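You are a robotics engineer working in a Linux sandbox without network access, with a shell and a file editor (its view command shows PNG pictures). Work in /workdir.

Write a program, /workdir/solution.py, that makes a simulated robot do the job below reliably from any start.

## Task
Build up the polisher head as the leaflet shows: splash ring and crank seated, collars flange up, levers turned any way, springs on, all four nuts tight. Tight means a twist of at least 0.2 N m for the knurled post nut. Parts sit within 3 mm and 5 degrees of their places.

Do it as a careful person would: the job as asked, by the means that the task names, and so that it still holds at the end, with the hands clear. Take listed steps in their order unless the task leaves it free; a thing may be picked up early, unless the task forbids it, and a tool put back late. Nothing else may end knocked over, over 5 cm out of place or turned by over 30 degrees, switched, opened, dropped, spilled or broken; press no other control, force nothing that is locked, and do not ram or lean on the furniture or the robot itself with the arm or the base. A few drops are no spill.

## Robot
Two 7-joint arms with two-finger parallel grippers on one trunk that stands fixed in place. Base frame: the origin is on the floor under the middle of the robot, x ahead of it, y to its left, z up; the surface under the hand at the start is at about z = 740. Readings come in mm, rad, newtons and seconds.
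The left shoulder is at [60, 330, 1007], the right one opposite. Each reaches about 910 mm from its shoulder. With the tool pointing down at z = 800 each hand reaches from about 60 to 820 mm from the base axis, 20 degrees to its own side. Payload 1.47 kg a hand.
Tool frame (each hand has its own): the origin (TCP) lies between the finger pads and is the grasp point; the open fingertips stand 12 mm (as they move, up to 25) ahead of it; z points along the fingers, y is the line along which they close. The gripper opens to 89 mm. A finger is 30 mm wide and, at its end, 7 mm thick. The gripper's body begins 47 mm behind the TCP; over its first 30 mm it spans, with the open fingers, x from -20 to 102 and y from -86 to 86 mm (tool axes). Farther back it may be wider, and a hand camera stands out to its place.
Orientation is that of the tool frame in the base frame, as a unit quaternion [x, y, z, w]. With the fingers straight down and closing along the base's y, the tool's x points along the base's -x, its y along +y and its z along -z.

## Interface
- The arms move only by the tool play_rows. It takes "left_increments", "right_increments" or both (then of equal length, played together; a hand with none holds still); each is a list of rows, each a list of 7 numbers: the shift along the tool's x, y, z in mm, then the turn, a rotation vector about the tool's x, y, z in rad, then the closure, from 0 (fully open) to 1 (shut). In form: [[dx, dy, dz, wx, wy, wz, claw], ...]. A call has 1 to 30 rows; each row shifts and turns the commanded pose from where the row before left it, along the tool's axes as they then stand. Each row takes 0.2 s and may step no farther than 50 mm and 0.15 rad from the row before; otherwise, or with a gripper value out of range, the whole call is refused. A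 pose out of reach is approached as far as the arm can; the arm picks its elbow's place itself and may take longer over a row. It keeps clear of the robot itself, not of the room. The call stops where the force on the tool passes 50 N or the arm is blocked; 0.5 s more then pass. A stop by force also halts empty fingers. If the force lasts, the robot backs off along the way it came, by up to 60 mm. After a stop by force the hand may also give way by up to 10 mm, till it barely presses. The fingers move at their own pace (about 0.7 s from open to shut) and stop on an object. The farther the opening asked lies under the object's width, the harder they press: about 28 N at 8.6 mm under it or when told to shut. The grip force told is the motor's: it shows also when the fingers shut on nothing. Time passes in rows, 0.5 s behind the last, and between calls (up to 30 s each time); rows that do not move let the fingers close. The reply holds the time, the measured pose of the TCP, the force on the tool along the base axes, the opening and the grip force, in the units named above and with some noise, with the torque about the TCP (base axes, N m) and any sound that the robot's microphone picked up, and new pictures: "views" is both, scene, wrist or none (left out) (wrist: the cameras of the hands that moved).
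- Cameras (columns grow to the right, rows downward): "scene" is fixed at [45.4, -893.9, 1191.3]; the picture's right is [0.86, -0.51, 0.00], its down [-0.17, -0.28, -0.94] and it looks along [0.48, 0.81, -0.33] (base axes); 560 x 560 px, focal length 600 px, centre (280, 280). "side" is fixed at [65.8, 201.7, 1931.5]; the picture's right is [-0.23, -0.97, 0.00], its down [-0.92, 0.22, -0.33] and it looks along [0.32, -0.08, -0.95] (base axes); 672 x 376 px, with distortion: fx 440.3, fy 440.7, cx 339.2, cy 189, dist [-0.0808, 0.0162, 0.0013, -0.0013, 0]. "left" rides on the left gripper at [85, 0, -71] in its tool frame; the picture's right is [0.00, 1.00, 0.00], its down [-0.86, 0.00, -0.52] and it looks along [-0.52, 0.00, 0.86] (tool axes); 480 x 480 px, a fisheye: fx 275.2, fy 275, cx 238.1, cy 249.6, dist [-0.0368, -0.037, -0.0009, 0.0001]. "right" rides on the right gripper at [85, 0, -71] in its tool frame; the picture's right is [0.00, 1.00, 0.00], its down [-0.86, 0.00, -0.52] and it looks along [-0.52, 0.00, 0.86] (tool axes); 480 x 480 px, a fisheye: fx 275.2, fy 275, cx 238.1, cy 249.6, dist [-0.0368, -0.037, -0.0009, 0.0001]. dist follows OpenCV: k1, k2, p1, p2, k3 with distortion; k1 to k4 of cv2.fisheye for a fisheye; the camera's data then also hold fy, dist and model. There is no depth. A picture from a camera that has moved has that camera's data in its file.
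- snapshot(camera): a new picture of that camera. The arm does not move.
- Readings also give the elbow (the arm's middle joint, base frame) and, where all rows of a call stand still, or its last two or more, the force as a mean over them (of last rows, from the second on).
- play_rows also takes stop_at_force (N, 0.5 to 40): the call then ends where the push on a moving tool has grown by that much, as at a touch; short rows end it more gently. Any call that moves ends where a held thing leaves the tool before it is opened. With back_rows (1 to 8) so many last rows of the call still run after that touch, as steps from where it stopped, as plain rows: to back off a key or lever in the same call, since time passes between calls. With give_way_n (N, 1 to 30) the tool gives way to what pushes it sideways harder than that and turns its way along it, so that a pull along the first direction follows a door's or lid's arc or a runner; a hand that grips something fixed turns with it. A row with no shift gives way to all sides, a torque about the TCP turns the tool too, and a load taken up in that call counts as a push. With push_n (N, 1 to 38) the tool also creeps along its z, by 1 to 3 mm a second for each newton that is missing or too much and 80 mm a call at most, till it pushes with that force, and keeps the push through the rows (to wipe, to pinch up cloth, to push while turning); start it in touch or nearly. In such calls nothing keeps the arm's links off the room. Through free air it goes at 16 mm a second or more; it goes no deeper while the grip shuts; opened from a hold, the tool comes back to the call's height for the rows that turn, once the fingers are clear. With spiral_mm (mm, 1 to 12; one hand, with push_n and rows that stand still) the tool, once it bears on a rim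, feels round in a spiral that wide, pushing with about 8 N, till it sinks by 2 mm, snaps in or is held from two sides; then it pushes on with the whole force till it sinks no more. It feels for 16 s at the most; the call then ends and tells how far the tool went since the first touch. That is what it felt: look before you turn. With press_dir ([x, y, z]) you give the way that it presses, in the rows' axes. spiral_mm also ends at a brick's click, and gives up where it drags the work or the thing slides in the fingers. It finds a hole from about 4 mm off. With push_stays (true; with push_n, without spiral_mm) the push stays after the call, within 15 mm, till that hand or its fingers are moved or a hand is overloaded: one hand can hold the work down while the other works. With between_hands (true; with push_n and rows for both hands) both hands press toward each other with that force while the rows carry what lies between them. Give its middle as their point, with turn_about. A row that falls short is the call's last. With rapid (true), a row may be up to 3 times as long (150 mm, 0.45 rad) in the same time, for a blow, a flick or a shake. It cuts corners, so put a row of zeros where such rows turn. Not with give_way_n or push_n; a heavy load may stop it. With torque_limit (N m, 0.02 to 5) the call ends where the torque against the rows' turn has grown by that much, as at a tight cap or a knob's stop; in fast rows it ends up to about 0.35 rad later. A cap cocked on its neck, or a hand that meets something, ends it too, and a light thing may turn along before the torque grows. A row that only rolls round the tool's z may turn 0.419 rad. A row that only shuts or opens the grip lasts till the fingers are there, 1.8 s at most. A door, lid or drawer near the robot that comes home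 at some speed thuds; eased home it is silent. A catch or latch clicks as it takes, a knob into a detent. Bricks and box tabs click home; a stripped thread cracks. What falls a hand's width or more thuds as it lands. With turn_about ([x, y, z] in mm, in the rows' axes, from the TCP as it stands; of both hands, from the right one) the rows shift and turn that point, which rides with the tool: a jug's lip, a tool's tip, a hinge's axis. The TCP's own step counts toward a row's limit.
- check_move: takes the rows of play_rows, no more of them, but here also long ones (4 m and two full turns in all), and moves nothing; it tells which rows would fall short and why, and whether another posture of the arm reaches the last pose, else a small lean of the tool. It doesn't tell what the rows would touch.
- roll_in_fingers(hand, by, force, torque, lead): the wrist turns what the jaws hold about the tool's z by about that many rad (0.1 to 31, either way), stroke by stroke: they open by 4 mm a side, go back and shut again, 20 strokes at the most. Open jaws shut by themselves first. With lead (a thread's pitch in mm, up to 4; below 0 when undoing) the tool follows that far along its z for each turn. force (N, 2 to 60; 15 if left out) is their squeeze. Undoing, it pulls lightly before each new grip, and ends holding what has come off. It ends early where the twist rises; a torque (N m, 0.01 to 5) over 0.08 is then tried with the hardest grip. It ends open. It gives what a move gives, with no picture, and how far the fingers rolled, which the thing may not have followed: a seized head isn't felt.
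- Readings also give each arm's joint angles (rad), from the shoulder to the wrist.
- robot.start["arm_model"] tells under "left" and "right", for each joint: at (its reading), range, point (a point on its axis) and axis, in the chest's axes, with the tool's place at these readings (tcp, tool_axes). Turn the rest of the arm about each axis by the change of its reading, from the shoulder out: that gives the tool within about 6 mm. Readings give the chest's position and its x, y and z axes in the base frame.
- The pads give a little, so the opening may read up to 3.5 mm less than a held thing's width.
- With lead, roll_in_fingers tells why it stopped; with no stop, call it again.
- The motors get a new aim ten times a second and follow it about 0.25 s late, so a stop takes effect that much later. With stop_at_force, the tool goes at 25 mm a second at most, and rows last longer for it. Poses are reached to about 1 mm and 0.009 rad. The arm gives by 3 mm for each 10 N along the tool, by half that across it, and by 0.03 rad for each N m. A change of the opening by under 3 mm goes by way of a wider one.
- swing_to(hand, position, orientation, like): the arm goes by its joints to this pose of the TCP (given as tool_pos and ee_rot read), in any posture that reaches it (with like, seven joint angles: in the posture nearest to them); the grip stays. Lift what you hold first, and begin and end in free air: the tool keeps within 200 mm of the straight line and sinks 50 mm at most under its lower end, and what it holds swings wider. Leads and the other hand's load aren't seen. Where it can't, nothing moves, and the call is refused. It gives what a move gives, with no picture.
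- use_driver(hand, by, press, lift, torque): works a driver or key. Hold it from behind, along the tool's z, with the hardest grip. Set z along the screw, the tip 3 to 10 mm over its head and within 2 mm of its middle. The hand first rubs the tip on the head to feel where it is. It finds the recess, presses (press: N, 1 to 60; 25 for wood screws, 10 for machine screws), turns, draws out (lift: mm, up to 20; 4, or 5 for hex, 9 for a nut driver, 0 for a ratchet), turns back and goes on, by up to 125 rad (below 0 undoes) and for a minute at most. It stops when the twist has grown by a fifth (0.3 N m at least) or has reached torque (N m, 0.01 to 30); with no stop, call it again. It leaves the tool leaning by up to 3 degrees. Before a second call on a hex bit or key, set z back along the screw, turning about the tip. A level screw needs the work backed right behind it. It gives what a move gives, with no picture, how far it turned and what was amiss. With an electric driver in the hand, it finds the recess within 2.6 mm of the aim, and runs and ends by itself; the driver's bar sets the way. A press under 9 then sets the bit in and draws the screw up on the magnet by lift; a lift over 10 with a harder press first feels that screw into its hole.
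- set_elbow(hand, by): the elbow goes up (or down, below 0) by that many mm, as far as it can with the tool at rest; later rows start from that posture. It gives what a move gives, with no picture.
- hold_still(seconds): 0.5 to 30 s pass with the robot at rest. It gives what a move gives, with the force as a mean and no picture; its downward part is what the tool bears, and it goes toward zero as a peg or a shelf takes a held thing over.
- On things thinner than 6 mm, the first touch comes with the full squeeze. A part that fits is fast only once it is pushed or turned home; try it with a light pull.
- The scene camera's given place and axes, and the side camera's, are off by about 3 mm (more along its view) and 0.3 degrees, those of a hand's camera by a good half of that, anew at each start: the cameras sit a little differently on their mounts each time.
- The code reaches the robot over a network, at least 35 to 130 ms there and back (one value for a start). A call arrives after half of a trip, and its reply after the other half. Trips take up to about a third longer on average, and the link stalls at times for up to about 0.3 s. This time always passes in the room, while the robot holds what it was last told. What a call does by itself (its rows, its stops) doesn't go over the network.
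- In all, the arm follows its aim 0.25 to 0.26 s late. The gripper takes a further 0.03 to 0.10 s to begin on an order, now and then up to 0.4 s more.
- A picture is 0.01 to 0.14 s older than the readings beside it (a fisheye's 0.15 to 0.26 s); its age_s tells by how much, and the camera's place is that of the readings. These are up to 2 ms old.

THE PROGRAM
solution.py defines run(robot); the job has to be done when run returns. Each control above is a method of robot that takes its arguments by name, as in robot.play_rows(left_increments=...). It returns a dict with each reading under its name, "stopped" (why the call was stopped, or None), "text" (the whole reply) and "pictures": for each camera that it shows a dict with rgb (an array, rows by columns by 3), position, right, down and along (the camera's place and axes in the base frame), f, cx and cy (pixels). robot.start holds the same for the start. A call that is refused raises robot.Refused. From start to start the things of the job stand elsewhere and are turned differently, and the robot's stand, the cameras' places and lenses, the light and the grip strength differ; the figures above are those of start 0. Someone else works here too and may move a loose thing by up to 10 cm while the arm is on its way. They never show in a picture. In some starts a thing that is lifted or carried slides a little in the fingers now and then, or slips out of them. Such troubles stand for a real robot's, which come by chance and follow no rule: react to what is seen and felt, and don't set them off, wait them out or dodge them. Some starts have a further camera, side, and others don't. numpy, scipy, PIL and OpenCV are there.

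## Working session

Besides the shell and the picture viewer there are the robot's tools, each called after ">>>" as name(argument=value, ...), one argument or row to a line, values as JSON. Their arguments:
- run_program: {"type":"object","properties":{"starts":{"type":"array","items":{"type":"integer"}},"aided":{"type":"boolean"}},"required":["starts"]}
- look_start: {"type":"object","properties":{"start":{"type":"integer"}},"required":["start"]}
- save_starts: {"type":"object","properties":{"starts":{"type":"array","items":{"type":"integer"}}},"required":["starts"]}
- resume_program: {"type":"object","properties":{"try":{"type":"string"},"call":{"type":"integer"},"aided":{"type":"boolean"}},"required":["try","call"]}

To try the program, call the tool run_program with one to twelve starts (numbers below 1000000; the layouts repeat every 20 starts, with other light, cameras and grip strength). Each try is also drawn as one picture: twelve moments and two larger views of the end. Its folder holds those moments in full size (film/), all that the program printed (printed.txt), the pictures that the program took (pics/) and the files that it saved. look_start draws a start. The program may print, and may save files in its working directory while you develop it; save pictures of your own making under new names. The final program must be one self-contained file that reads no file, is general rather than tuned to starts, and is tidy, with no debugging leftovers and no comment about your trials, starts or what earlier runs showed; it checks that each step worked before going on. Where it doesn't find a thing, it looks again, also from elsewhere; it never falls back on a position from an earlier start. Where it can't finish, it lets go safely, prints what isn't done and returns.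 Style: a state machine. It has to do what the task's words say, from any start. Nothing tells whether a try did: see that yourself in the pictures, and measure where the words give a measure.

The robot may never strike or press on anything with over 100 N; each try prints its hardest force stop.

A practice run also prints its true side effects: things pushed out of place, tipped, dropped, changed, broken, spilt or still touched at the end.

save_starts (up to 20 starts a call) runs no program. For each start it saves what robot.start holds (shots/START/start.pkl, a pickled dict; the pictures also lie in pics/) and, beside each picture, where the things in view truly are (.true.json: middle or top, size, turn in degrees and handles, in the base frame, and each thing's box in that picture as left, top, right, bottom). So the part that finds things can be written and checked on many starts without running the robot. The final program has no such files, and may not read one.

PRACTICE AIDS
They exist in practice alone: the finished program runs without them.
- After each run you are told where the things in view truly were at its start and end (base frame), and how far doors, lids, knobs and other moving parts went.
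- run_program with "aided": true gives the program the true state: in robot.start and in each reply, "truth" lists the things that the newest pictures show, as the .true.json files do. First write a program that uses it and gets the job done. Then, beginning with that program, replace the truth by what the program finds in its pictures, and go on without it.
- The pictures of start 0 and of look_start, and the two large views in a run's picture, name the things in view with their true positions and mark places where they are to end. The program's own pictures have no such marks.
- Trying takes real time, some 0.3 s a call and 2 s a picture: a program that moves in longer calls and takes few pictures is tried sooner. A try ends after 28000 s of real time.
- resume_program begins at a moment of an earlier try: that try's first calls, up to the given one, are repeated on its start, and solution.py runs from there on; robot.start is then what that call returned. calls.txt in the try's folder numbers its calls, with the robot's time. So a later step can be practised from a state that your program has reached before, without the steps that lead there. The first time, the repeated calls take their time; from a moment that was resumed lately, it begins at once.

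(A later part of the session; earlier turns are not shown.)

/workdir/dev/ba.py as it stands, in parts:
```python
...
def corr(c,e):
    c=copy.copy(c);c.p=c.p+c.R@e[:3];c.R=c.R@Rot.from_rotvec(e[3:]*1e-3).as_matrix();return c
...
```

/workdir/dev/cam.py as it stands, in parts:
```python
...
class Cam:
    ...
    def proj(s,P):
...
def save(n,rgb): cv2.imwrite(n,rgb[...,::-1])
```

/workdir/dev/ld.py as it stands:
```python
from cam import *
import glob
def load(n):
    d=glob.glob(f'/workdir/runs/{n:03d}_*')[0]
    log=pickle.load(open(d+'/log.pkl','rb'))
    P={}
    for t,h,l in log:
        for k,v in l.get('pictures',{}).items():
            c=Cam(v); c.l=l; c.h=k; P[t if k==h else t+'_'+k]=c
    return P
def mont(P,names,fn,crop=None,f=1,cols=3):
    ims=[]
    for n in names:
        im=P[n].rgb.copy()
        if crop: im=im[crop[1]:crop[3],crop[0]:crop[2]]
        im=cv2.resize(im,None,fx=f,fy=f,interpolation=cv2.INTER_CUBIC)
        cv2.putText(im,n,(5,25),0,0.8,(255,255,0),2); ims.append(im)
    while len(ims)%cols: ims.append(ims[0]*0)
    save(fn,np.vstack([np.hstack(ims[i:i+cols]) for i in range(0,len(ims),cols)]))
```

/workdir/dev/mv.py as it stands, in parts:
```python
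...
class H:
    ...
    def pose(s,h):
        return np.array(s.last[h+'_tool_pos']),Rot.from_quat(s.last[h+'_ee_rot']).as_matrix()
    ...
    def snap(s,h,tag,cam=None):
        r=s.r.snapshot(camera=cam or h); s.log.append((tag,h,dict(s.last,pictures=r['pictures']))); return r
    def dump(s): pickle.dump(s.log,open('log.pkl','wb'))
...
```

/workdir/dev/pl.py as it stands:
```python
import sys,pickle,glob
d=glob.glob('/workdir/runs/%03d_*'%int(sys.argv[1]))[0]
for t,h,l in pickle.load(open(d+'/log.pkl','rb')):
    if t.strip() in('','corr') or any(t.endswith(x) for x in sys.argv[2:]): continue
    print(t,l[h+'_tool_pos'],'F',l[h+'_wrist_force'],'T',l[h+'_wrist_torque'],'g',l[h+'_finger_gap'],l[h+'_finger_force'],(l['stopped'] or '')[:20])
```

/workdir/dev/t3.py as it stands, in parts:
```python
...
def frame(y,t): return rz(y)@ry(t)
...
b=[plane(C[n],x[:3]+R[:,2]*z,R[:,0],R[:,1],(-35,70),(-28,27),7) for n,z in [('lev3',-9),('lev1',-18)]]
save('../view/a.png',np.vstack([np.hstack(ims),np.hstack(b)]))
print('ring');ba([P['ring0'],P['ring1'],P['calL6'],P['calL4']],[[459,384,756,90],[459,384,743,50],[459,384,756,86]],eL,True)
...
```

```bash
cd /workdir
cd dev; cat > t4.py <<'E'
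from cam import *
import json
np.set_printoptions(precision=2,suppress=True,linewidth=200)
rows=[]
for s in range(20):
    d=pickle.load(open(f'../shots/{s}/start.pkl','rb'))['pictures']
    for h in('left','right'):
        c=Cam(d[h]);T=json.load(open(f'../shots/{s}/pics/000_{h}.true.json'))['things']
        im=c.rgb.astype(float)+4;ch=np.log(im[...,[0,2]]/im[...,1:2])
        m=(ch[...,0]<-0.2)&(ch[...,1]<0.05)&(im[...,1]>50);t=np.median(ch[m],0);tl=np.median(im[m],0)
        o={}
        for th in T:
            r={'post collar':(11,770),'knurled post nut':(8.5,756),'pressure spring':(9,755),'splash ring':(68,743),'orbit crank':(22,755)}.get(th['name'])
            if not r: continue
            a=np.arange(12)*.52;P=np.stack([th['centre'][0]+r[0]*np.cos(a),th['centre'][1]+r[0]*np.sin(a),a*0+r[1]],1)
            uv=c.proj(P).round().astype(int)
            if (np.linalg.norm(uv-240,axis=1)>200).any() or uv[:,1].max()>285: continue
            o.setdefault(th['name'].split()[-1],[]).append(np.r_[np.median(ch[uv[:,1],uv[:,0]],0)-t,np.median(im[uv[:,1],uv[:,0],1])/tl[1]])
        if s%2==0: print(s,h[0],t,tl[1],'body',np.median(ch[440:460,200:280].reshape(-1,2),0)-t,{k:np.mean(v,0) for k,v in o.items()}.__repr__().replace('array','').replace("'",''))
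d=pickle.load(open(f'../shots/0/start.pkl','rb'))['pictures']
from ba import *
P=load(6);eL,eR=pickle.load(open('e0.pkl','rb'))
ims=[]
for n in ['calL1b','lev3']:
  for x0 in (70,310):
    im=P[n].rgb[280:400,x0:x0+100];ims.append(cv2.resize((255*(im/255.)**0.5).astype(np.uint8),None,fx=4,fy=4,interpolation=cv2.INTER_CUBIC))
save('../view/a.png',np.hstack(ims))
for n,e in (('calL1b',eL),('lev3',eR)):
    c=corr(P[n],e);l=c.l;p=np.array(l[c.h+'_tool_pos']);R=Rot.from_quat(l[c.h+'_ee_rot']).as_matrix()
    print((c.p-p)@R,(P[n].p-p)@R,(R.T@P[n].R).T.ravel())
    print([ (c.proj(p+R@np.array(q))-[70 if q[1]<0 else 310,280])*4 for q in [(15,-44.3,12),(15,-51.3,12),(-15,-44.3,12),(15,44.3,12),(-15,44.3,12)]])
E
python3 t4.py
```

```text
0 l [-0.52 -0.05] 169.0 body [0.43 0.15] {ring: ([0.42, 0.18, 0.63]), crank: ([ 0.56, -0.43,  0.89]), collar: ([0.51, 0.05, 1.53]), spring: ([0.03, 0.4 , 0.64])}
0 r [-0.54 -0.08] 121.0 body [0.44 0.16] {spring: ([0.01, 0.58, 0.66]), nut: ([ 0.62, -0.47,  1.01])}
2 l [-0.47 -0.13] 129.0 body [0.42 0.18] {ring: ([0.42, 0.19, 0.54]), crank: ([ 0.47, -0.19,  2.01]), collar: ([0.44, 0.13, 1.39]), spring: ([0.  , 0.29, 0.74])}
2 r [-0.41 -0.16] 118.0 body [0.43 0.19] {spring: ([0.06, 0.53, 0.61]), nut: ([ 0.61, -0.52,  0.69])}
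4 l [-0.41 -0.17] 124.0 body [0.43 0.17] {collar: ([0.43, 0.14, 1.78]), spring: ([-0.  ,  0.27,  0.79]), nut: ([ 0.57, -0.41,  0.79])}
4 r [-0.48 -0.13] 102.0 body [0.43 0.16] {spring: ([0.05, 0.46, 0.74]), nut: ([ 0.56, -0.38,  1.75])}
6 l [-0.48 -0.12] 116.0 body [0.43 0.17] {ring: ([0.41, 0.18, 0.55]), collar: ([0.43, 0.12, 1.42]), spring: ([0.03, 0.31, 0.55]), nut: ([ 0.56, -0.43,  0.78])}
6 r [-0.46 -0.16] 97.0 body [0.42 0.18] {spring: ([0.06, 0.48, 0.64]), nut: ([ 0.52, -0.32,  1.44])}
8 l [-0.46 -0.15] 116.0 body [0.43 0.18] {collar: ([0.46, 0.13, 1.73]), spring: ([0.02, 0.57, 0.57]), nut: ([ 0.62, -0.45,  1.24])}
8 r [-0.5  -0.11] 112.0 body [0.43 0.17] {spring: ([0.06, 0.46, 0.69]), nut: ([ 0.63, -0.49,  1.14])}
10 l [-0.47 -0.07] 143.0 body [0.38 0.15] {ring: ([0.42, 0.17, 0.53]), spring: ([-0.08,  0.54,  0.56]), collar: ([0.39, 0.1 , 1.  ])}
10 r [-0.46 -0.1 ] 110.0 body [0.43 0.16] {spring: ([0.04, 0.52, 0.67]), nut: ([ 0.57, -0.42,  1.37])}
12 l [-0.5  -0.08] 138.0 body [0.42 0.15] {ring: ([0.41, 0.18, 0.52]), collar: ([0.47, 0.1 , 1.61])}
12 r [-0.49 -0.09] 120.0 body [0.44 0.16] {spring: ([0.02, 0.44, 0.65]), collar: ([0.49, 0.11, 1.99]), nut: ([ 0.62, -0.46,  1.38])}
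14 l [-0.43 -0.16] 117.0 body [0.43 0.18] {ring: ([0.43, 0.19, 0.58]), collar: ([0.43, 0.14, 1.68]), spring: ([0.07, 0.52, 0.67]), nut: ([ 0.58, -0.44,  1.32])}
14 r [-0.39 -0.18] 96.0 body [0.43 0.18] {spring: ([0.03, 0.48, 0.65]), nut: ([ 0.61, -0.48,  1.4 ])}
16 l [-0.4  -0.18] 116.0 body [0.41 0.18] {collar: ([0.44, 0.13, 1.39])}
16 r [-0.49 -0.16] 108.0 body [0.43 0.17] {collar: ([0.47, 0.13, 1.71]), spring: ([0.  , 0.57, 0.56]), nut: ([ 0.63, -0.48,  1.35])}
18 l [-0.46 -0.14] 147.0 body [0.43 0.17] {collar: ([0.46, 0.13, 1.53]), spring: ([-0.04,  0.45,  0.63]), nut: ([ 0.57, -0.44,  0.61])}
18 r [-0.47 -0.12] 115.0 body [0.44 0.17] {spring: ([0.01, 0.37, 0.7 ]), nut: ([ 0.6 , -0.46,  1.55])}
[ 84.1    0.63 -71.37] [ 84.99   0.34 -70.11] [ 0.    1.    0.   -0.86  0.   -0.52 -0.52  0.    0.86]
[array([242.9,  29.5]), array([185.  ,  27.08]), array([304.81, 219.03]), array([134.36,  24.84]), array([ 75.94, 215.44])]
[ 86.41  -0.28 -69.44] [ 85.31  -0.19 -70.59] [ 0.    1.    0.   -0.86  0.   -0.52 -0.52 -0.    0.86]
[array([249.75,  57.79]), array([191.41,  54.68]), array([311.3 , 242.74]), array([141.83,  55.04]), array([ 80.79, 240.23])]
```

View /workdir/view/a.png

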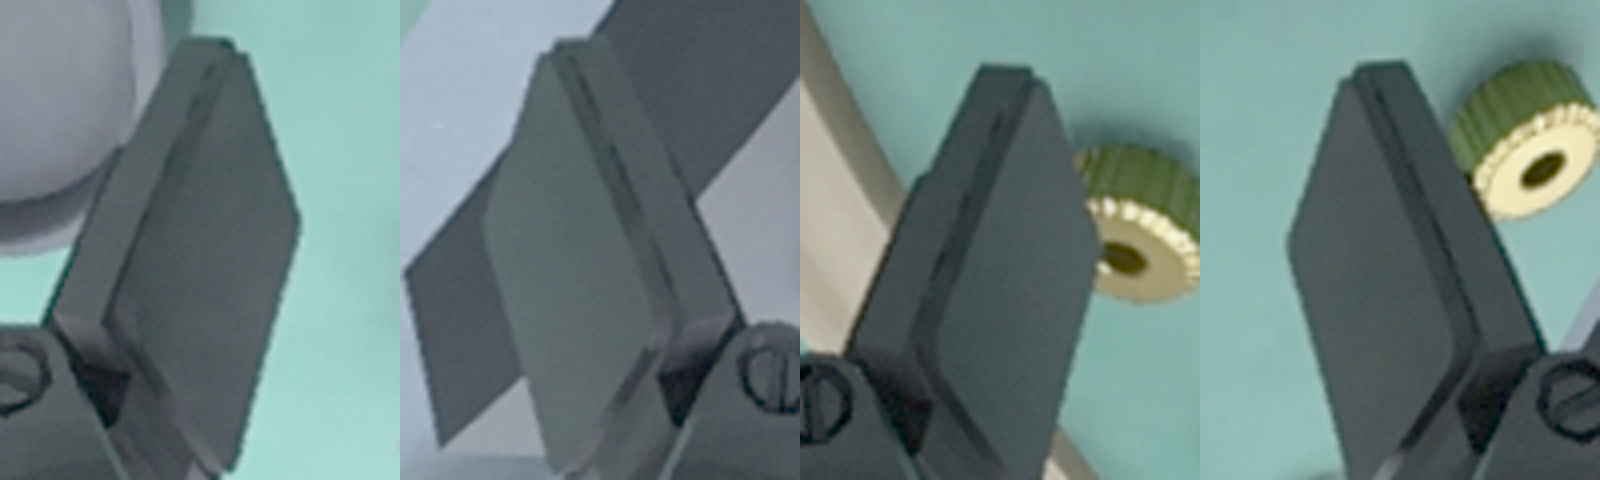

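```bash
cd /workdir
mkdir -p src; cat > src/a_base.py <<'E'
"""Builds up the polisher head: ring, crank, collars, levers, springs, nuts.

Lengths are in mm, angles in degrees unless named otherwise, and poses are in the base frame.
"""
import functools
import itertools
from dataclasses import dataclass, field

import cv2
import numpy as np
from scipy.optimize import least_squares
from scipy.spatial.transform import Rotation

# Dimensions of the bench and the fixtures on it.
BENCH = 740.0
PLATE_TOP, PLATE_HALF = 786.0, 113.0
BOSS_TOP, BOSS_RADIUS, STUB_TOP = 792.0, 48.0, 802.0
POST_TIP, POST_OFFSET, POST_RADIUS = 866.5, 94.0, 6.0
STRIP_TOP, STRIP_HALF = 752.0, (25.0, 135.0)
PEG_TOP, PEG_RADIUS, PEG_OFFSETS = 768.0, 5.0, (-105.0, -35.0, 35.0, 105.0)
LEAFLET_HALF, LEAFLET_LENGTH, LEAFLET_LEAN = 212.0, 300.0, 30.0

UP = np.array([0.0, 0.0, 1.0])
DOWN = np.diag([-1.0, 1.0, -1.0])


# ---------------------------------------------------------------- geometry

def turn(axis, degrees):
    """Rotation matrix about 'x', 'y' or 'z'."""
    return Rotation.from_euler(axis, degrees, degrees=True).as_matrix()


def unit(v):
    v = np.asarray(v, float)
    return v / (np.linalg.norm(v, axis=-1, keepdims=True) + 1e-12)


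def heading(v):
    return float(np.degrees(np.arctan2(v[1], v[0])))


def wrap(degrees):
    return (degrees + 180.0) % 360.0 - 180.0


def angle_between(a, b):
    return float(np.degrees(np.arccos(np.clip(unit(a) @ unit(b), -1.0, 1.0))))


def flat_distance(a, b):
    return float(np.hypot(a[0] - b[0], a[1] - b[1]))


class Pose:
    """A position p and a rotation R."""

    def __init__(self, p=(0.0, 0.0, 0.0), R=None):
        self.p = np.array(p, float)
        self.R = np.eye(3) if R is None else np.array(R, float)

    def __matmul__(self, other):
        return Pose(self.apply(other.p), self.R @ other.R)

    def apply(self, points):
        return np.asarray(points, float) @ self.R.T + self.p

    def local(self, points):
        return (np.asarray(points, float) - self.p) @ self.R

    def inverse(self):
        return Pose(-self.p @ self.R, self.R.T)

    def shifted(self, by):
        return Pose(self.p + by, self.R)

    def at_height(self, z):
        return Pose([self.p[0], self.p[1], z], self.R)

    @property
    def tilt(self):
        return angle_between(self.R[:, 2], UP)

    @property
    def yaw(self):
        return heading(self.R[:, 0])


def circle(radius, z, count=48, centre=(0.0, 0.0)):
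    """Points and tangents of a level circle."""
    a = (np.arange(count) + 0.5) * 2 * np.pi / count
    points = np.stack([centre[0] + radius * np.cos(a), centre[1] + radius * np.sin(a), np.full(count, z)], 1)
    return points, np.stack([-np.sin(a), np.cos(a), np.zeros(count)], 1)


def segment(a, b, count):
    """Points and tangents of a straight edge."""
    return np.linspace(a, b, count), np.tile(unit(np.subtract(b, a)), (count, 1))


def joined(*curves):
    return tuple(np.concatenate(column) for column in zip(*curves))


def box_corners(half_x, half_y, z0, z1):
    return np.array(list(itertools.product((-half_x, half_x), (-half_y, half_y), (z0, z1))))


E
cat > src/b_view.py <<'E'
# ---------------------------------------------------------------- pictures

def ramp(value, low, high):
    return np.clip((value - low) / (high - low), 0.0, 1.0)


def lookup(image, uv, interpolation=cv2.INTER_LINEAR):
    """Samples an image at an array of pixel positions; outside it reads zero."""
    flat = np.ascontiguousarray(uv, np.float32).reshape(-1, 2)
    padded = np.concatenate([flat, np.zeros((-len(flat) % 1024, 2), np.float32)]).reshape(-1, 1024, 2)
    values = cv2.remap(image, padded, None, interpolation)
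    return values.reshape((-1,) + image.shape[2:])[:len(flat)].reshape(uv.shape[:-1] + image.shape[2:])


class View:
    """A hand camera's fisheye picture, with its colours sorted against the green mat."""

    def __init__(self, picture, tool, gap, mount_error=(0.0, 0.0, 0.0)):
        self.rgb = picture["rgb"].astype(np.float32)
        self.tool, self.gap = tool, gap
        u, _, vt = np.linalg.svd(np.array([picture["right"], picture["down"], picture["along"]], float).T)
        self.pose = Pose(np.array(picture["position"], float) + tool.R @ mount_error, u @ vt)
        self.focal = np.array([picture["f"], picture.get("fy", picture["f"])])
        self.centre = np.array([picture["cx"], picture["cy"]])
        self.dist = np.array(picture["dist"], float)

    def _spread(self, theta):
        k, t2 = self.dist, theta * theta
        return 1 + t2 * (k[0] + t2 * (k[1] + t2 * (k[2] + t2 * k[3])))

    def project(self, points):
        q = self.pose.local(points)
        r = np.hypot(q[..., 0], q[..., 1]) + 1e-9
        theta = np.arctan2(r, q[..., 2])
        radius = np.where(theta < 1.3, theta * self._spread(theta), 3.0)
        return q[..., :2] * (radius / r)[..., None] * self.focal + self.centre

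    def mask_of(self, corners, grow=0):
        """The pixels that a convex body with these corners covers."""
        pairs = np.array(list(itertools.combinations(corners, 2)))
        outline = np.linspace(pairs[:, 0], pairs[:, 1], 7).reshape(-1, 3)
        uv = self.project(outline)
        uv = uv[np.linalg.norm(uv - self.centre, axis=1) < 2 * self.focal[0]]
        mask = np.zeros(self.rgb.shape[:2], np.uint8)
        if len(uv) > 2:
            cv2.fillConvexPoly(mask, cv2.convexHull(np.round(uv).astype(np.int32)), 1)
        return cv2.dilate(mask, cv2.getStructuringElement(cv2.MORPH_ELLIPSE, (2 * grow + 1,) * 2)) > 0

    @functools.cached_property
    def clear(self):
        """1 where the room is seen: inside the lens circle and not behind the gripper."""
        rows, columns = np.indices(self.rgb.shape[:2])
        seen = np.hypot(columns - self.centre[0], rows - self.centre[1]) < 0.97 * self.focal[0]
        half, tip = self.gap / 2, fingertip(self.gap)
        bodies = [box_corners(26, 62, -47, -40), box_corners(26, 90, -62, -47)]
        for side in (-1, 1):
            bodies.append(box_corners(15.5, 4, tip - 42, tip) + [0, side * (half + 4), 0])
            bodies.append(box_corners(15.5, 8, -47, tip - 10) + [0, side * (half + 8), 0])
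            bodies.append(box_corners(14, 24, -47, tip - 38) + [0, side * (half + 18), 0])
        for body in bodies:
            seen &= ~self.mask_of(self.tool.apply(body), grow=3)
        seen[int(self.centre[1] + 0.55 * self.focal[1]):] = False
        return seen.astype(np.float32)

    @functools.cached_property
    def colours(self):
        """How much each pixel looks like mat, steel, wood, brass, blue or black plastic (0 to 1)."""
        rgb = cv2.GaussianBlur(self.rgb, (0, 0), 0.5) + 4
        red, blue = np.log(rgb[..., 0] / rgb[..., 1]), np.log(rgb[..., 2] / rgb[..., 1])
        green = (red < -0.25) & (blue < 0.05) & (blue > -0.35) & (rgb[..., 1] > 45) & (self.clear > 0)
        mat = [np.median(c[green]) for c in (red, blue, rgb[..., 1])] if green.sum() > 300 else [-0.46, -0.13, 115.0]
        red, blue, light = red - mat[0], blue - mat[1], rgb[..., 1] / mat[2]
        cool = blue - 0.37 * red
        grey = ramp(red, 0.08, 0.34) * ramp(cool, -0.2, -0.1) * (1 - ramp(cool, 0.14, 0.26))
        glare = ramp(rgb[..., 1], 215, 250)
        brass = 1 - ramp(blue - 0.14 * glare, -0.3, -0.14)
        maps = {
            "mat": (1 - ramp(red, 0.1, 0.3)) * (1 - ramp(np.abs(blue), 0.1, 0.22)),
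            "steel": grey,
            "wood": ramp(red, 0.3, 0.5) * (1 - ramp(cool, -0.2, -0.1)) * (1 - brass),
            "brass": brass,
            "blue": ramp(cool, 0.12, 0.36),
            "black": grey * (1 - ramp(light, 0.75, 0.95)),
        }
        return {name: (value * self.clear).astype(np.float32) for name, value in maps.items()}

    def find_edges(self, points, tangents, reach):
        """Looks across the projected curve for the strongest colour step near each of its points.

        Returns the pixels found, the directions searched and the strength of each step.
        """
        uv = self.project(points)
        along = unit(self.project(points + 0.1 * tangents) - uv)
        across = np.stack([along[:, 1], -along[:, 0]], 1)
        steps = np.arange(-reach - 1, reach + 1.01, 0.5)
        profile = lookup(self.rgb, uv[:, None] + across[:, None] * steps[:, None], cv2.INTER_CUBIC)
        slope, steps = np.linalg.norm(profile[:, 2:] - profile[:, :-2], axis=2), steps[1:-1]
        best = np.argmax((slope * np.exp(-0.5 * (steps / reach) ** 2))[:, 1:-1], 1) + 1
        before, peak, after = (slope[np.arange(len(best)), best + i] for i in (-1, 0, 1))
        shift = steps[best] + 0.5 * np.clip(0.5 * (before - after) / np.minimum(before - 2 * peak + after, -1e-6), -1, 1)
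        return uv + across * shift[:, None], across, peak


def fit_edges(views, curves, start, sigma, reaches=(4, 3, 2, 2), masked=True):
    """Adjusts parameters until model curves lie on the edges in the pictures.

    curves(x, view) gives the points and tangents; sigma says how far each parameter is expected
    to be from start. Returns the parameters and the share of points that lie on an edge.
    """
    start = x = np.array(start, float)
    share = 0.0
    for reach in reaches:
        found = []
        for view in views:
            points, tangents = curves(x, view)
            uv, across, strength = view.find_edges(points, tangents, reach)
            seen = lookup(view.clear, uv) > 0.5 if masked else np.ones(len(uv), bool)
            found.append((view, uv, across, ramp(strength, 4, 14) * seen, seen))

        def misses(x):
            return np.concatenate([((v.project(curves(x, v)[0]) - uv) * across).sum(1) for v, uv, across, _, _ in found])

        weight = np.concatenate([f[3] for f in found])
        x = least_squares(lambda x: np.r_[misses(x) * weight, 0.5 * (x - start) / sigma], x,
                          loss="soft_l1", f_scale=0.3, x_scale=sigma, max_nfev=12).x
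        seen = np.concatenate([f[4] for f in found])
        share = float(((np.abs(misses(x)) < 1.0) & (weight > 0.4)).sum() / max(seen.sum(), 0.4 * len(seen)))
    return x, share


def fingertip(gap):
    """How far the fingertips stand ahead of the TCP at this opening."""
    return float(np.interp(gap, [0, 20, 40, 56, 70, 80, 89], [24.5, 24.6, 23.5, 21.6, 18.8, 15.8, 12.0]))


E
cat > dev/build.sh <<'E'
cd /workdir; cat src/*.py > main.py
E
sh dev/build.sh; cd dev; cat > off.py <<'E'
import sys;sys.path.insert(0,'/workdir')
from main import *
import pickle,json,glob
np.set_printoptions(precision=2,suppress=True,linewidth=200)
def tool(l,h): return Pose(l[h+'_tool_pos'],Rotation.from_quat(l[h+'_ee_rot']).as_matrix())
def mkview(l,h,e=(0,0,0)): return View(l['pictures'][h],tool(l,h),l[h+'_finger_gap'],np.array(e,float))
def start(s): return pickle.load(open(f'/workdir/shots/{s}/start.pkl','rb'))
def runlog(n): return pickle.load(open(glob.glob(f'/workdir/runs/{n:03d}_*')[0]+'/log.pkl','rb'))
def save(n,rgb): cv2.imwrite('/workdir/view/'+n,np.clip(rgb,0,255).astype(np.uint8)[...,::-1])
def grid(ims,cols):
    H=max(i.shape[0] for i in ims);W=max(i.shape[1] for i in ims)
    ims=[cv2.copyMakeBorder(np.clip(i,0,255).astype(np.uint8),0,H-i.shape[0],0,W-i.shape[1],0) for i in ims]
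    while len(ims)%cols: ims.append(ims[0]*0)
    return np.vstack([np.hstack(ims[i:i+cols]) for i in range(0,len(ims),cols)])
def classes(v):
    c=v.colours;o=np.zeros(v.rgb.shape)
    for k,col in dict(mat=(0,70,0),steel=(230,230,230),wood=(160,80,30),brass=(255,230,0),blue=(0,80,255),black=(-80,-200,-60)).items(): o+=c[k][...,None]*col
    return o
E
cat > t5.py <<'E'
from off import *
ims=[]
for s,h in [(2,'left'),(10,'right'),(13,'right')]:
    v=mkview(start(s),h);ims.append(classes(v))
log=runlog(7)
for t,h,l in log:
    if t in('lever above','spring above','nut lifted'): v=mkview(l,h);ims.append(classes(v)+(1-v.clear[...,None])*v.rgb)
save('a.png',grid(ims,3))
print({(float(p['cx']),float(p['cy']),float(p['fy']),tuple(p['dist'].tolist())) for s in range(20) for h,p in start(s)['pictures'].items() if h in('left','right')})
print(np.array([tool(start(s),h).local(mkview(start(s),h).pose.p) for s in range(20) for h in('left','right')]).mean(0))
E
python3 t5.py
```

```text
{(238.1, 249.6, 275.0, (-0.0368, -0.037, -0.0009, 0.0001))}
[ 85.02  -0.03 -70.33]
```

View /workdir/view/a.png

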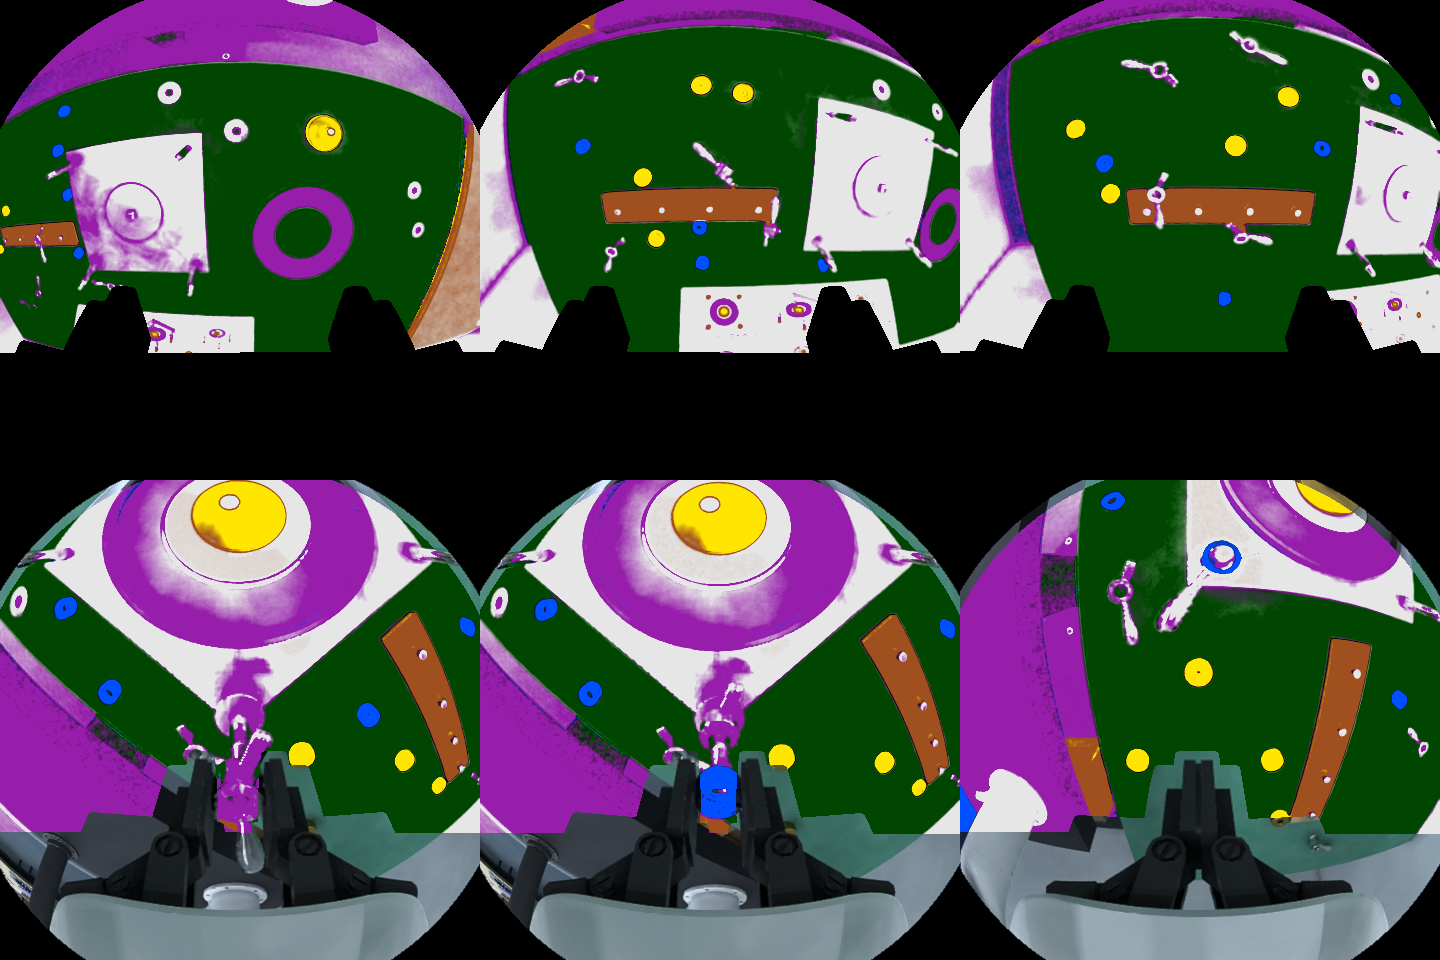

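```bash
cd /workdir; python3 - <<'E'
s=open('src/b_view.py').read()
a=s.index("        bodies = [box_corners(26, 62"); b=s.index("        seen[int(self.centre[1]")
s=s[:a]+"""        for side, (half_x, y0, y1, z0, z1) in itertools.product((-1, 1), (
                (15.5, 0, 8, tip - 40, tip), (11, 0, 15, tip - 52, tip - 10), (11, 8, 45, tip - 62, tip - 45))):
            body = box_corners(half_x, (y1 - y0) / 2, z0, z1) + [0, side * (half + (y0 + y1) / 2), 0]
            seen &= ~self.mask_of(self.tool.apply(body), grow=2)
        seen[np.hypot(columns - self.centre[0], rows - self.centre[1] + 2 * self.focal[1]) > 2.58 * self.focal[1]] = False
"""+s[s.index("        return seen.astype"):]
open('src/b_view.py','w').write(s)
E
cat > src/c_fixtures.py <<'E'
# ---------------------------------------------------------------- finding the fixtures

FINGER_EDGES = dict(pad=44.35, pad_tip=12.0, pad_back=-15.0, outer=51.5, tip=12.0, front=15.0)


def mount_error(views):
    """How far a hand camera sits from its stated place (tool axes), from the open fingers' outline."""
    e = FINGER_EDGES
    points, tangents = joined(*[segment(*np.array(ends) * [1, side, 1], count) for side in (-1, 1) for ends, count in (
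        (((11, e["pad"], e["pad_tip"]), (-11, e["pad"], e["pad_tip"])), 14),
        (((e["pad_back"], e["pad"], 8), (e["pad_back"], e["pad"], -16)), 14),
        (((e["front"], 47.3, e["tip"]), (e["front"], 50.3, e["tip"])), 10),
        (((e["front"], e["outer"], 10.5), (e["front"], e["outer"], 3)), 10))])

    def curves(x, view):
        return view.tool.apply(points - x), tangents @ view.tool.R.T

    return fit_edges(views, curves, np.zeros(3), np.full(3, 3.0), reaches=(9, 7, 4, 2, 2), masked=False)


class Chart:
    """The bench seen from straight above."""

    CELL = 3.0
    X, Y = np.meshgrid(np.arange(130.0, 1000.0, CELL), np.arange(-800.0, 900.0, CELL), indexing="ij")

    def __init__(self, views, z):
        self.points = np.stack([self.X, self.Y, np.full_like(self.X, z)], -1)
        self.views = [(v, v.project(self.points), unit(v.pose.p - self.points)[..., 2] ** 4) for v in views]

    def layer(self, colour):
        """From -1 where the views do not show that colour to 1 where they do; 0 where none sees."""
        shown = sum(w * lookup(2 * v.colours[colour] - v.clear, uv) for v, uv, w in self.views)
        seen = sum(w * lookup(v.clear, uv) for v, uv, w in self.views)
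        return (shown / (seen + 0.01)).astype(np.float32)

    def best_match(self, stencils, reach, yaws):
        """The level pose at which stencils {colour: weight(x, y)} fit best, and how well (-1 to 1)."""
        layers = {colour: self.layer(colour) for colour in stencils}
        cells = int(reach / self.CELL)
        offsets = self.CELL * np.stack(np.mgrid[-cells:cells + 1, -cells:cells + 1], -1)
        best = (None, -np.inf)
        for yaw in yaws:
            x, y = np.moveaxis(offsets @ turn("z", yaw)[:2, :2], -1, 0)
            kernels = {colour: np.float32(stencil(x, y)) for colour, stencil in stencils.items()}
            score = sum(cv2.filter2D(layers[colour], -1, kernel / np.abs(kernel).sum(), borderType=cv2.BORDER_CONSTANT)
                        for colour, kernel in kernels.items()) / len(kernels)
            cell = np.unravel_index(np.argmax(score), score.shape)
            if score[cell] > best[1]:
                best = (Pose(self.points[cell], turn("z", yaw)), float(score[cell]))
        return best


def band(value, low, high):
    return (value > low) & (value < high)


def find_plate(views):
    """The plate's pose (at the middle of its top), to a few mm."""
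    def edge(x, y):
        return np.maximum(np.abs(x), np.abs(y)) - PLATE_HALF

    pose, score = Chart(views, PLATE_TOP).best_match(
        {"steel": lambda x, y: band(edge(x, y), -40, 0), "mat": lambda x, y: band(edge(x, y), 0, 15)},
        190, np.arange(-45, 45, 2.0))
    return pose if score > 0.5 else None


def refine_plate(views, plate):
    """The plate's exact pose from its four edges; None if they are not where expected."""
    def curves(x, _):
        half = PLATE_HALF + x[3]
        points, tangents = joined(*[segment(*np.array([[half, -70, 0], [half, 70, 0]]) @ turn("z", a), 30)
                                    for a in (0, 90, 180, 270)])
        R = turn("z", x[2])
        return points @ R.T + [x[0], x[1], PLATE_TOP], tangents @ R.T

    x, share = fit_edges(views, curves, [*plate.p[:2], plate.yaw, 0], [5, 5, 3, 0.5], reaches=(9, 5, 3, 2))
    return Pose([x[0], x[1], PLATE_TOP], turn("z", x[2])) if share > 0.5 else None


def find_strip(views):
    """The wooden peg strip's pose (at the middle of its top); None if there is none."""
    def edge(x, y):
        return np.maximum(np.abs(x) - STRIP_HALF[0], np.abs(y) - STRIP_HALF[1])

    strip, score = Chart(views, STRIP_TOP).best_match(
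        {"wood": lambda x, y: edge(x, y) < 0, "mat": lambda x, y: band(edge(x, y), 0, 15)}, 160, np.arange(-90, 90, 2.0))
    if score < 0.4:
        return None

    def curves(x, view):
        pose, parts = Pose([x[0], x[1], STRIP_TOP], turn("z", x[2])), []
        eye = Pose(strip.p, strip.R).local(view.pose.p)
        for axis, side in itertools.product((0, 1), (-1, 1)):
            ends = np.zeros((2, 3))
            ends[:, axis], ends[:, 1 - axis] = side * STRIP_HALF[axis], np.array([-0.9, 0.9]) * STRIP_HALF[1 - axis]
            ends[:, 2] = BENCH - STRIP_TOP if side * eye[axis] > STRIP_HALF[axis] else 0
            parts.append(segment(*pose.apply(ends), 24 - 14 * axis))
        return joined(*parts)

    near = sorted(views, key=lambda v: np.linalg.norm(v.pose.p - strip.p))[:3]
    x, _ = fit_edges(near, curves, [*strip.p[:2], strip.yaw], [3, 3, 1.5])
    return Pose([x[0], x[1], STRIP_TOP], turn("z", x[2]))


def find_leaflet(views, plate):
    """The pose of the middle of the leaflet's lower edge, x pointing behind it; None if there is none."""
    chart = Chart(views, BENCH + 2)
    chart.views = [(v, uv, w * (chart.X > plate.p[0] + PLATE_HALF)) for v, uv, w in chart.views]
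    pose, score = chart.best_match(
        {"steel": lambda x, y: band(x, 0, 15) & (np.abs(y) < LEAFLET_HALF),
         "mat": lambda x, y: band(x, -15, 0) & (np.abs(y) < LEAFLET_HALF)
         | band(x, -15, 20) & band(np.abs(y) - LEAFLET_HALF, 8, 50)}, 280, np.arange(-40, 40, 1.0))
    return pose.at_height(BENCH) if score > 0.4 else None


E
sh dev/build.sh; cd dev; cat > t6.py <<'E'
from off import *
import main,time
log=runlog(6);eL,eR=pickle.load(open('e0.pkl','rb'))
# finger edge constants from the BA-calibrated cameras
def bav(l,h):
    v=mkview(l,h);e=eL if h=='left' else eR
    v.pose=Pose(v.pose.p+v.pose.R@e[:3],v.pose.R@Rotation.from_rotvec(e[3:]*1e-3).as_matrix());return v
for hh in('left','right'):
    vs=[bav(l,h) for t,h,l in log if h==hh and l.get('pictures') and t[:3] in('cal','lev','cra','spr')]
    def curves(x,view):
        pad,padtip,back,outer,tip,front,dy=x
        p,t=joined(*[segment(*np.array(ends)*[1,side,1]+[0,dy,0],count) for side in(-1,1) for ends,count in((((11,pad,padtip),(-11,pad,padtip)),14),(((back,pad,8),(back,pad,-16)),14),(((front,47.3,tip),(front,50.3,tip)),10),(((front,outer,10.5),(front,outer,3)),10))])
        return view.tool.apply(p),t@view.tool.R.T
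    print(hh,fit_edges(vs,curves,[44.35,12,-15,51.5,12,15,0],np.array([.001,2,2,2,2,.001,1]),masked=False))
    print(mount_error([mkview(l,h) for t,h,l in log if h==hh and l.get('pictures')][:6]))
for s in range(20):
    l=start(s);t0=time.time();es=[mount_error([mkview(l,h)]) for h in('left','right')]
    vs=[mkview(l,h,e[0]) for h,e in zip(('left','right'),es)]
    p=find_plate(vs);q=refine_plate(vs,p);st=find_strip(vs);lf=find_leaflet(vs,p)
    f=lambda p:None if p is None else np.r_[p.p[:2],p.yaw].round(1)
    print(s,es[0][0],es[1][0],round(es[0][1],2),round(es[1][1],2),f(q),f(st),f(lf),round(time.time()-t0,1))
E
python3 t6.py
```

```text
left (array([ 44.35,  10.78, -14.92,  51.62,  10.28,  15.  ,  -0.06]), 0.7620192307692307)
(array([-1.15, -0.09, -0.25]), 0.8958333333333334)
right (array([ 44.35,  10.86, -14.36,  52.11,  10.82,  15.  ,  -0.15]), 0.5974702380952381)
(array([ 0.31, -0.03,  2.27]), 0.5138888888888888)
0 [-1.5   0.05 -0.31] [ 0.98 -0.04  2.49] 0.99 0.9 [470.   69.1   0.3] [ 527.6 -221.9    0.1] [718.  64.   5.] 7.8
1 [-0.91  0.01 -0.79] [-3.2  -0.04  1.43] 0.95 0.99 [519.6  19.2   0.2] [ 574.8 -270.4    0.2] [760.   1.   4.] 7.9
2 [-0.33 -0.06 -1.1 ] [-0.08 -1.57  2.66] 1.0 0.99 [470.6  69.2   0. ] [ 527.1 -221.5   -0.1] [724.  52.  -1.] 7.9
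3 [-2.27  0.28  3.18] [-2.58  0.64  0.85] 0.91 0.99 [471.9 -31.3  -0. ] [ 529.2 -320.6   -1.4] [709. -26.   0.] 8.6
4 [ 0.69 -1.64 -1.18] [-1.61  0.49  0.71] 0.92 1.0 [520.1 -30.8   0.4] [ 579.9 -320.5   -0. ] [ 754. -146.   -7.] 8.3
5 [-1.97  0.05  0.67] [-0.91  0.16  1.93] 0.97 0.99 [421.3 -30.6  -0.1] [ 477.9 -320.6   -0.2] [ 667. -143.   -2.] 8.4
6 [-3.13  0.86  0.65] [-1.81 -0.28  2.09] 1.0 0.93 [421.8 218.6  -0.1] [479.1 -71.7  -0.3] [676. 229.   2.] 6.9
7 [-2.46 -1.33  0.43] [-0.94 -0.5   0.38] 0.98 0.9 [420.  -30.8   0.2] [ 477.8 -321.7   -0.2] [679.  25.   0.] 7.1
8 [-2.29 -0.06  2.57] [0.02 0.24 2.44] 0.95 1.0 [470.3  19.2   0.3] [ 527.6 -270.5    1.1] [ 721. -110.    0.] 6.7
9 [ 3.1   0.66 -1.51] [-2.76  1.69  4.52] 0.97 1.0 [470.9 -30.2   0.2] [ 528.2 -319.4   -0.4] [706.   4.   0.] 7.7
10 [ 0.86 -0.09 -0.53] [ 1.02 -1.63  1.72] 1.0 1.0 [421.7 -31.   -0. ] [ 477.7 -319.6    0.6] [ 634. -131.    1.] 8.0
11 [-2.3  -0.54  0.45] [-1.34 -1.9  -0.34] 0.98 0.98 [471.3  69.5  -0.3] [ 528.1 -221.1   -0.3] [679. -44.   5.] 7.6
12 [-1.84  0.94  2.17] [ 0.64 -1.19 -0.28] 0.99 1.0 [421.7 119.2  -0.4] [ 478.6 -170.4    0.1] [649. 202.   2.] 7.2
13 [-0.28  2.3   3.05] [-1.06 -0.65  3.38] 0.99 1.0 [421.5 119.    0.1] [ 478.1 -171.4   -0.3] [637. 205.   3.] 8.2
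14 [-0.38  1.06  1.38] [-2.95  1.58  1.07] 0.96 1.0 [520.9  69.2   0.3] [ 580.7 -221.5   -0. ] [733. 139.   4.] 7.6
15 [-3.3  -0.28  2.21] [-0.41 -0.61 -0.95] 0.91 1.0 [420.7 -30.6   0.1] [ 478.2 -319.8    0.1] [631.   7.  -2.] 8.1
16 [-0.12  0.61 -0.45] [-2.37  0.    3.  ] 0.96 1.0 [472.   18.6   0.1] [ 529.6 -272.7   -0.1] [733. -95.   0.] 9.0
17 [-2.22  0.01  3.31] [-1.96 -0.49  4.36] 1.0 1.0 [421.8  68.7   0.2] [ 478.6 -222.2   -0.1] [655.  67.  -2.] 9.4
18 [-1.61 -1.31 -0.18] [-2.17 -0.02  1.68] 0.82 0.99 [421.4  18.5   0.3] [ 478.2 -271.9   -0.1] [622. -95.   0.] 8.1
19 [-0.07  0.18  2.99] [-1.77  0.31 -1.86] 0.98 0.97 [469.4 -30.5  -0. ] [ 528.1 -321.5   -0.1] [634.  76.   0.] 9.0
```

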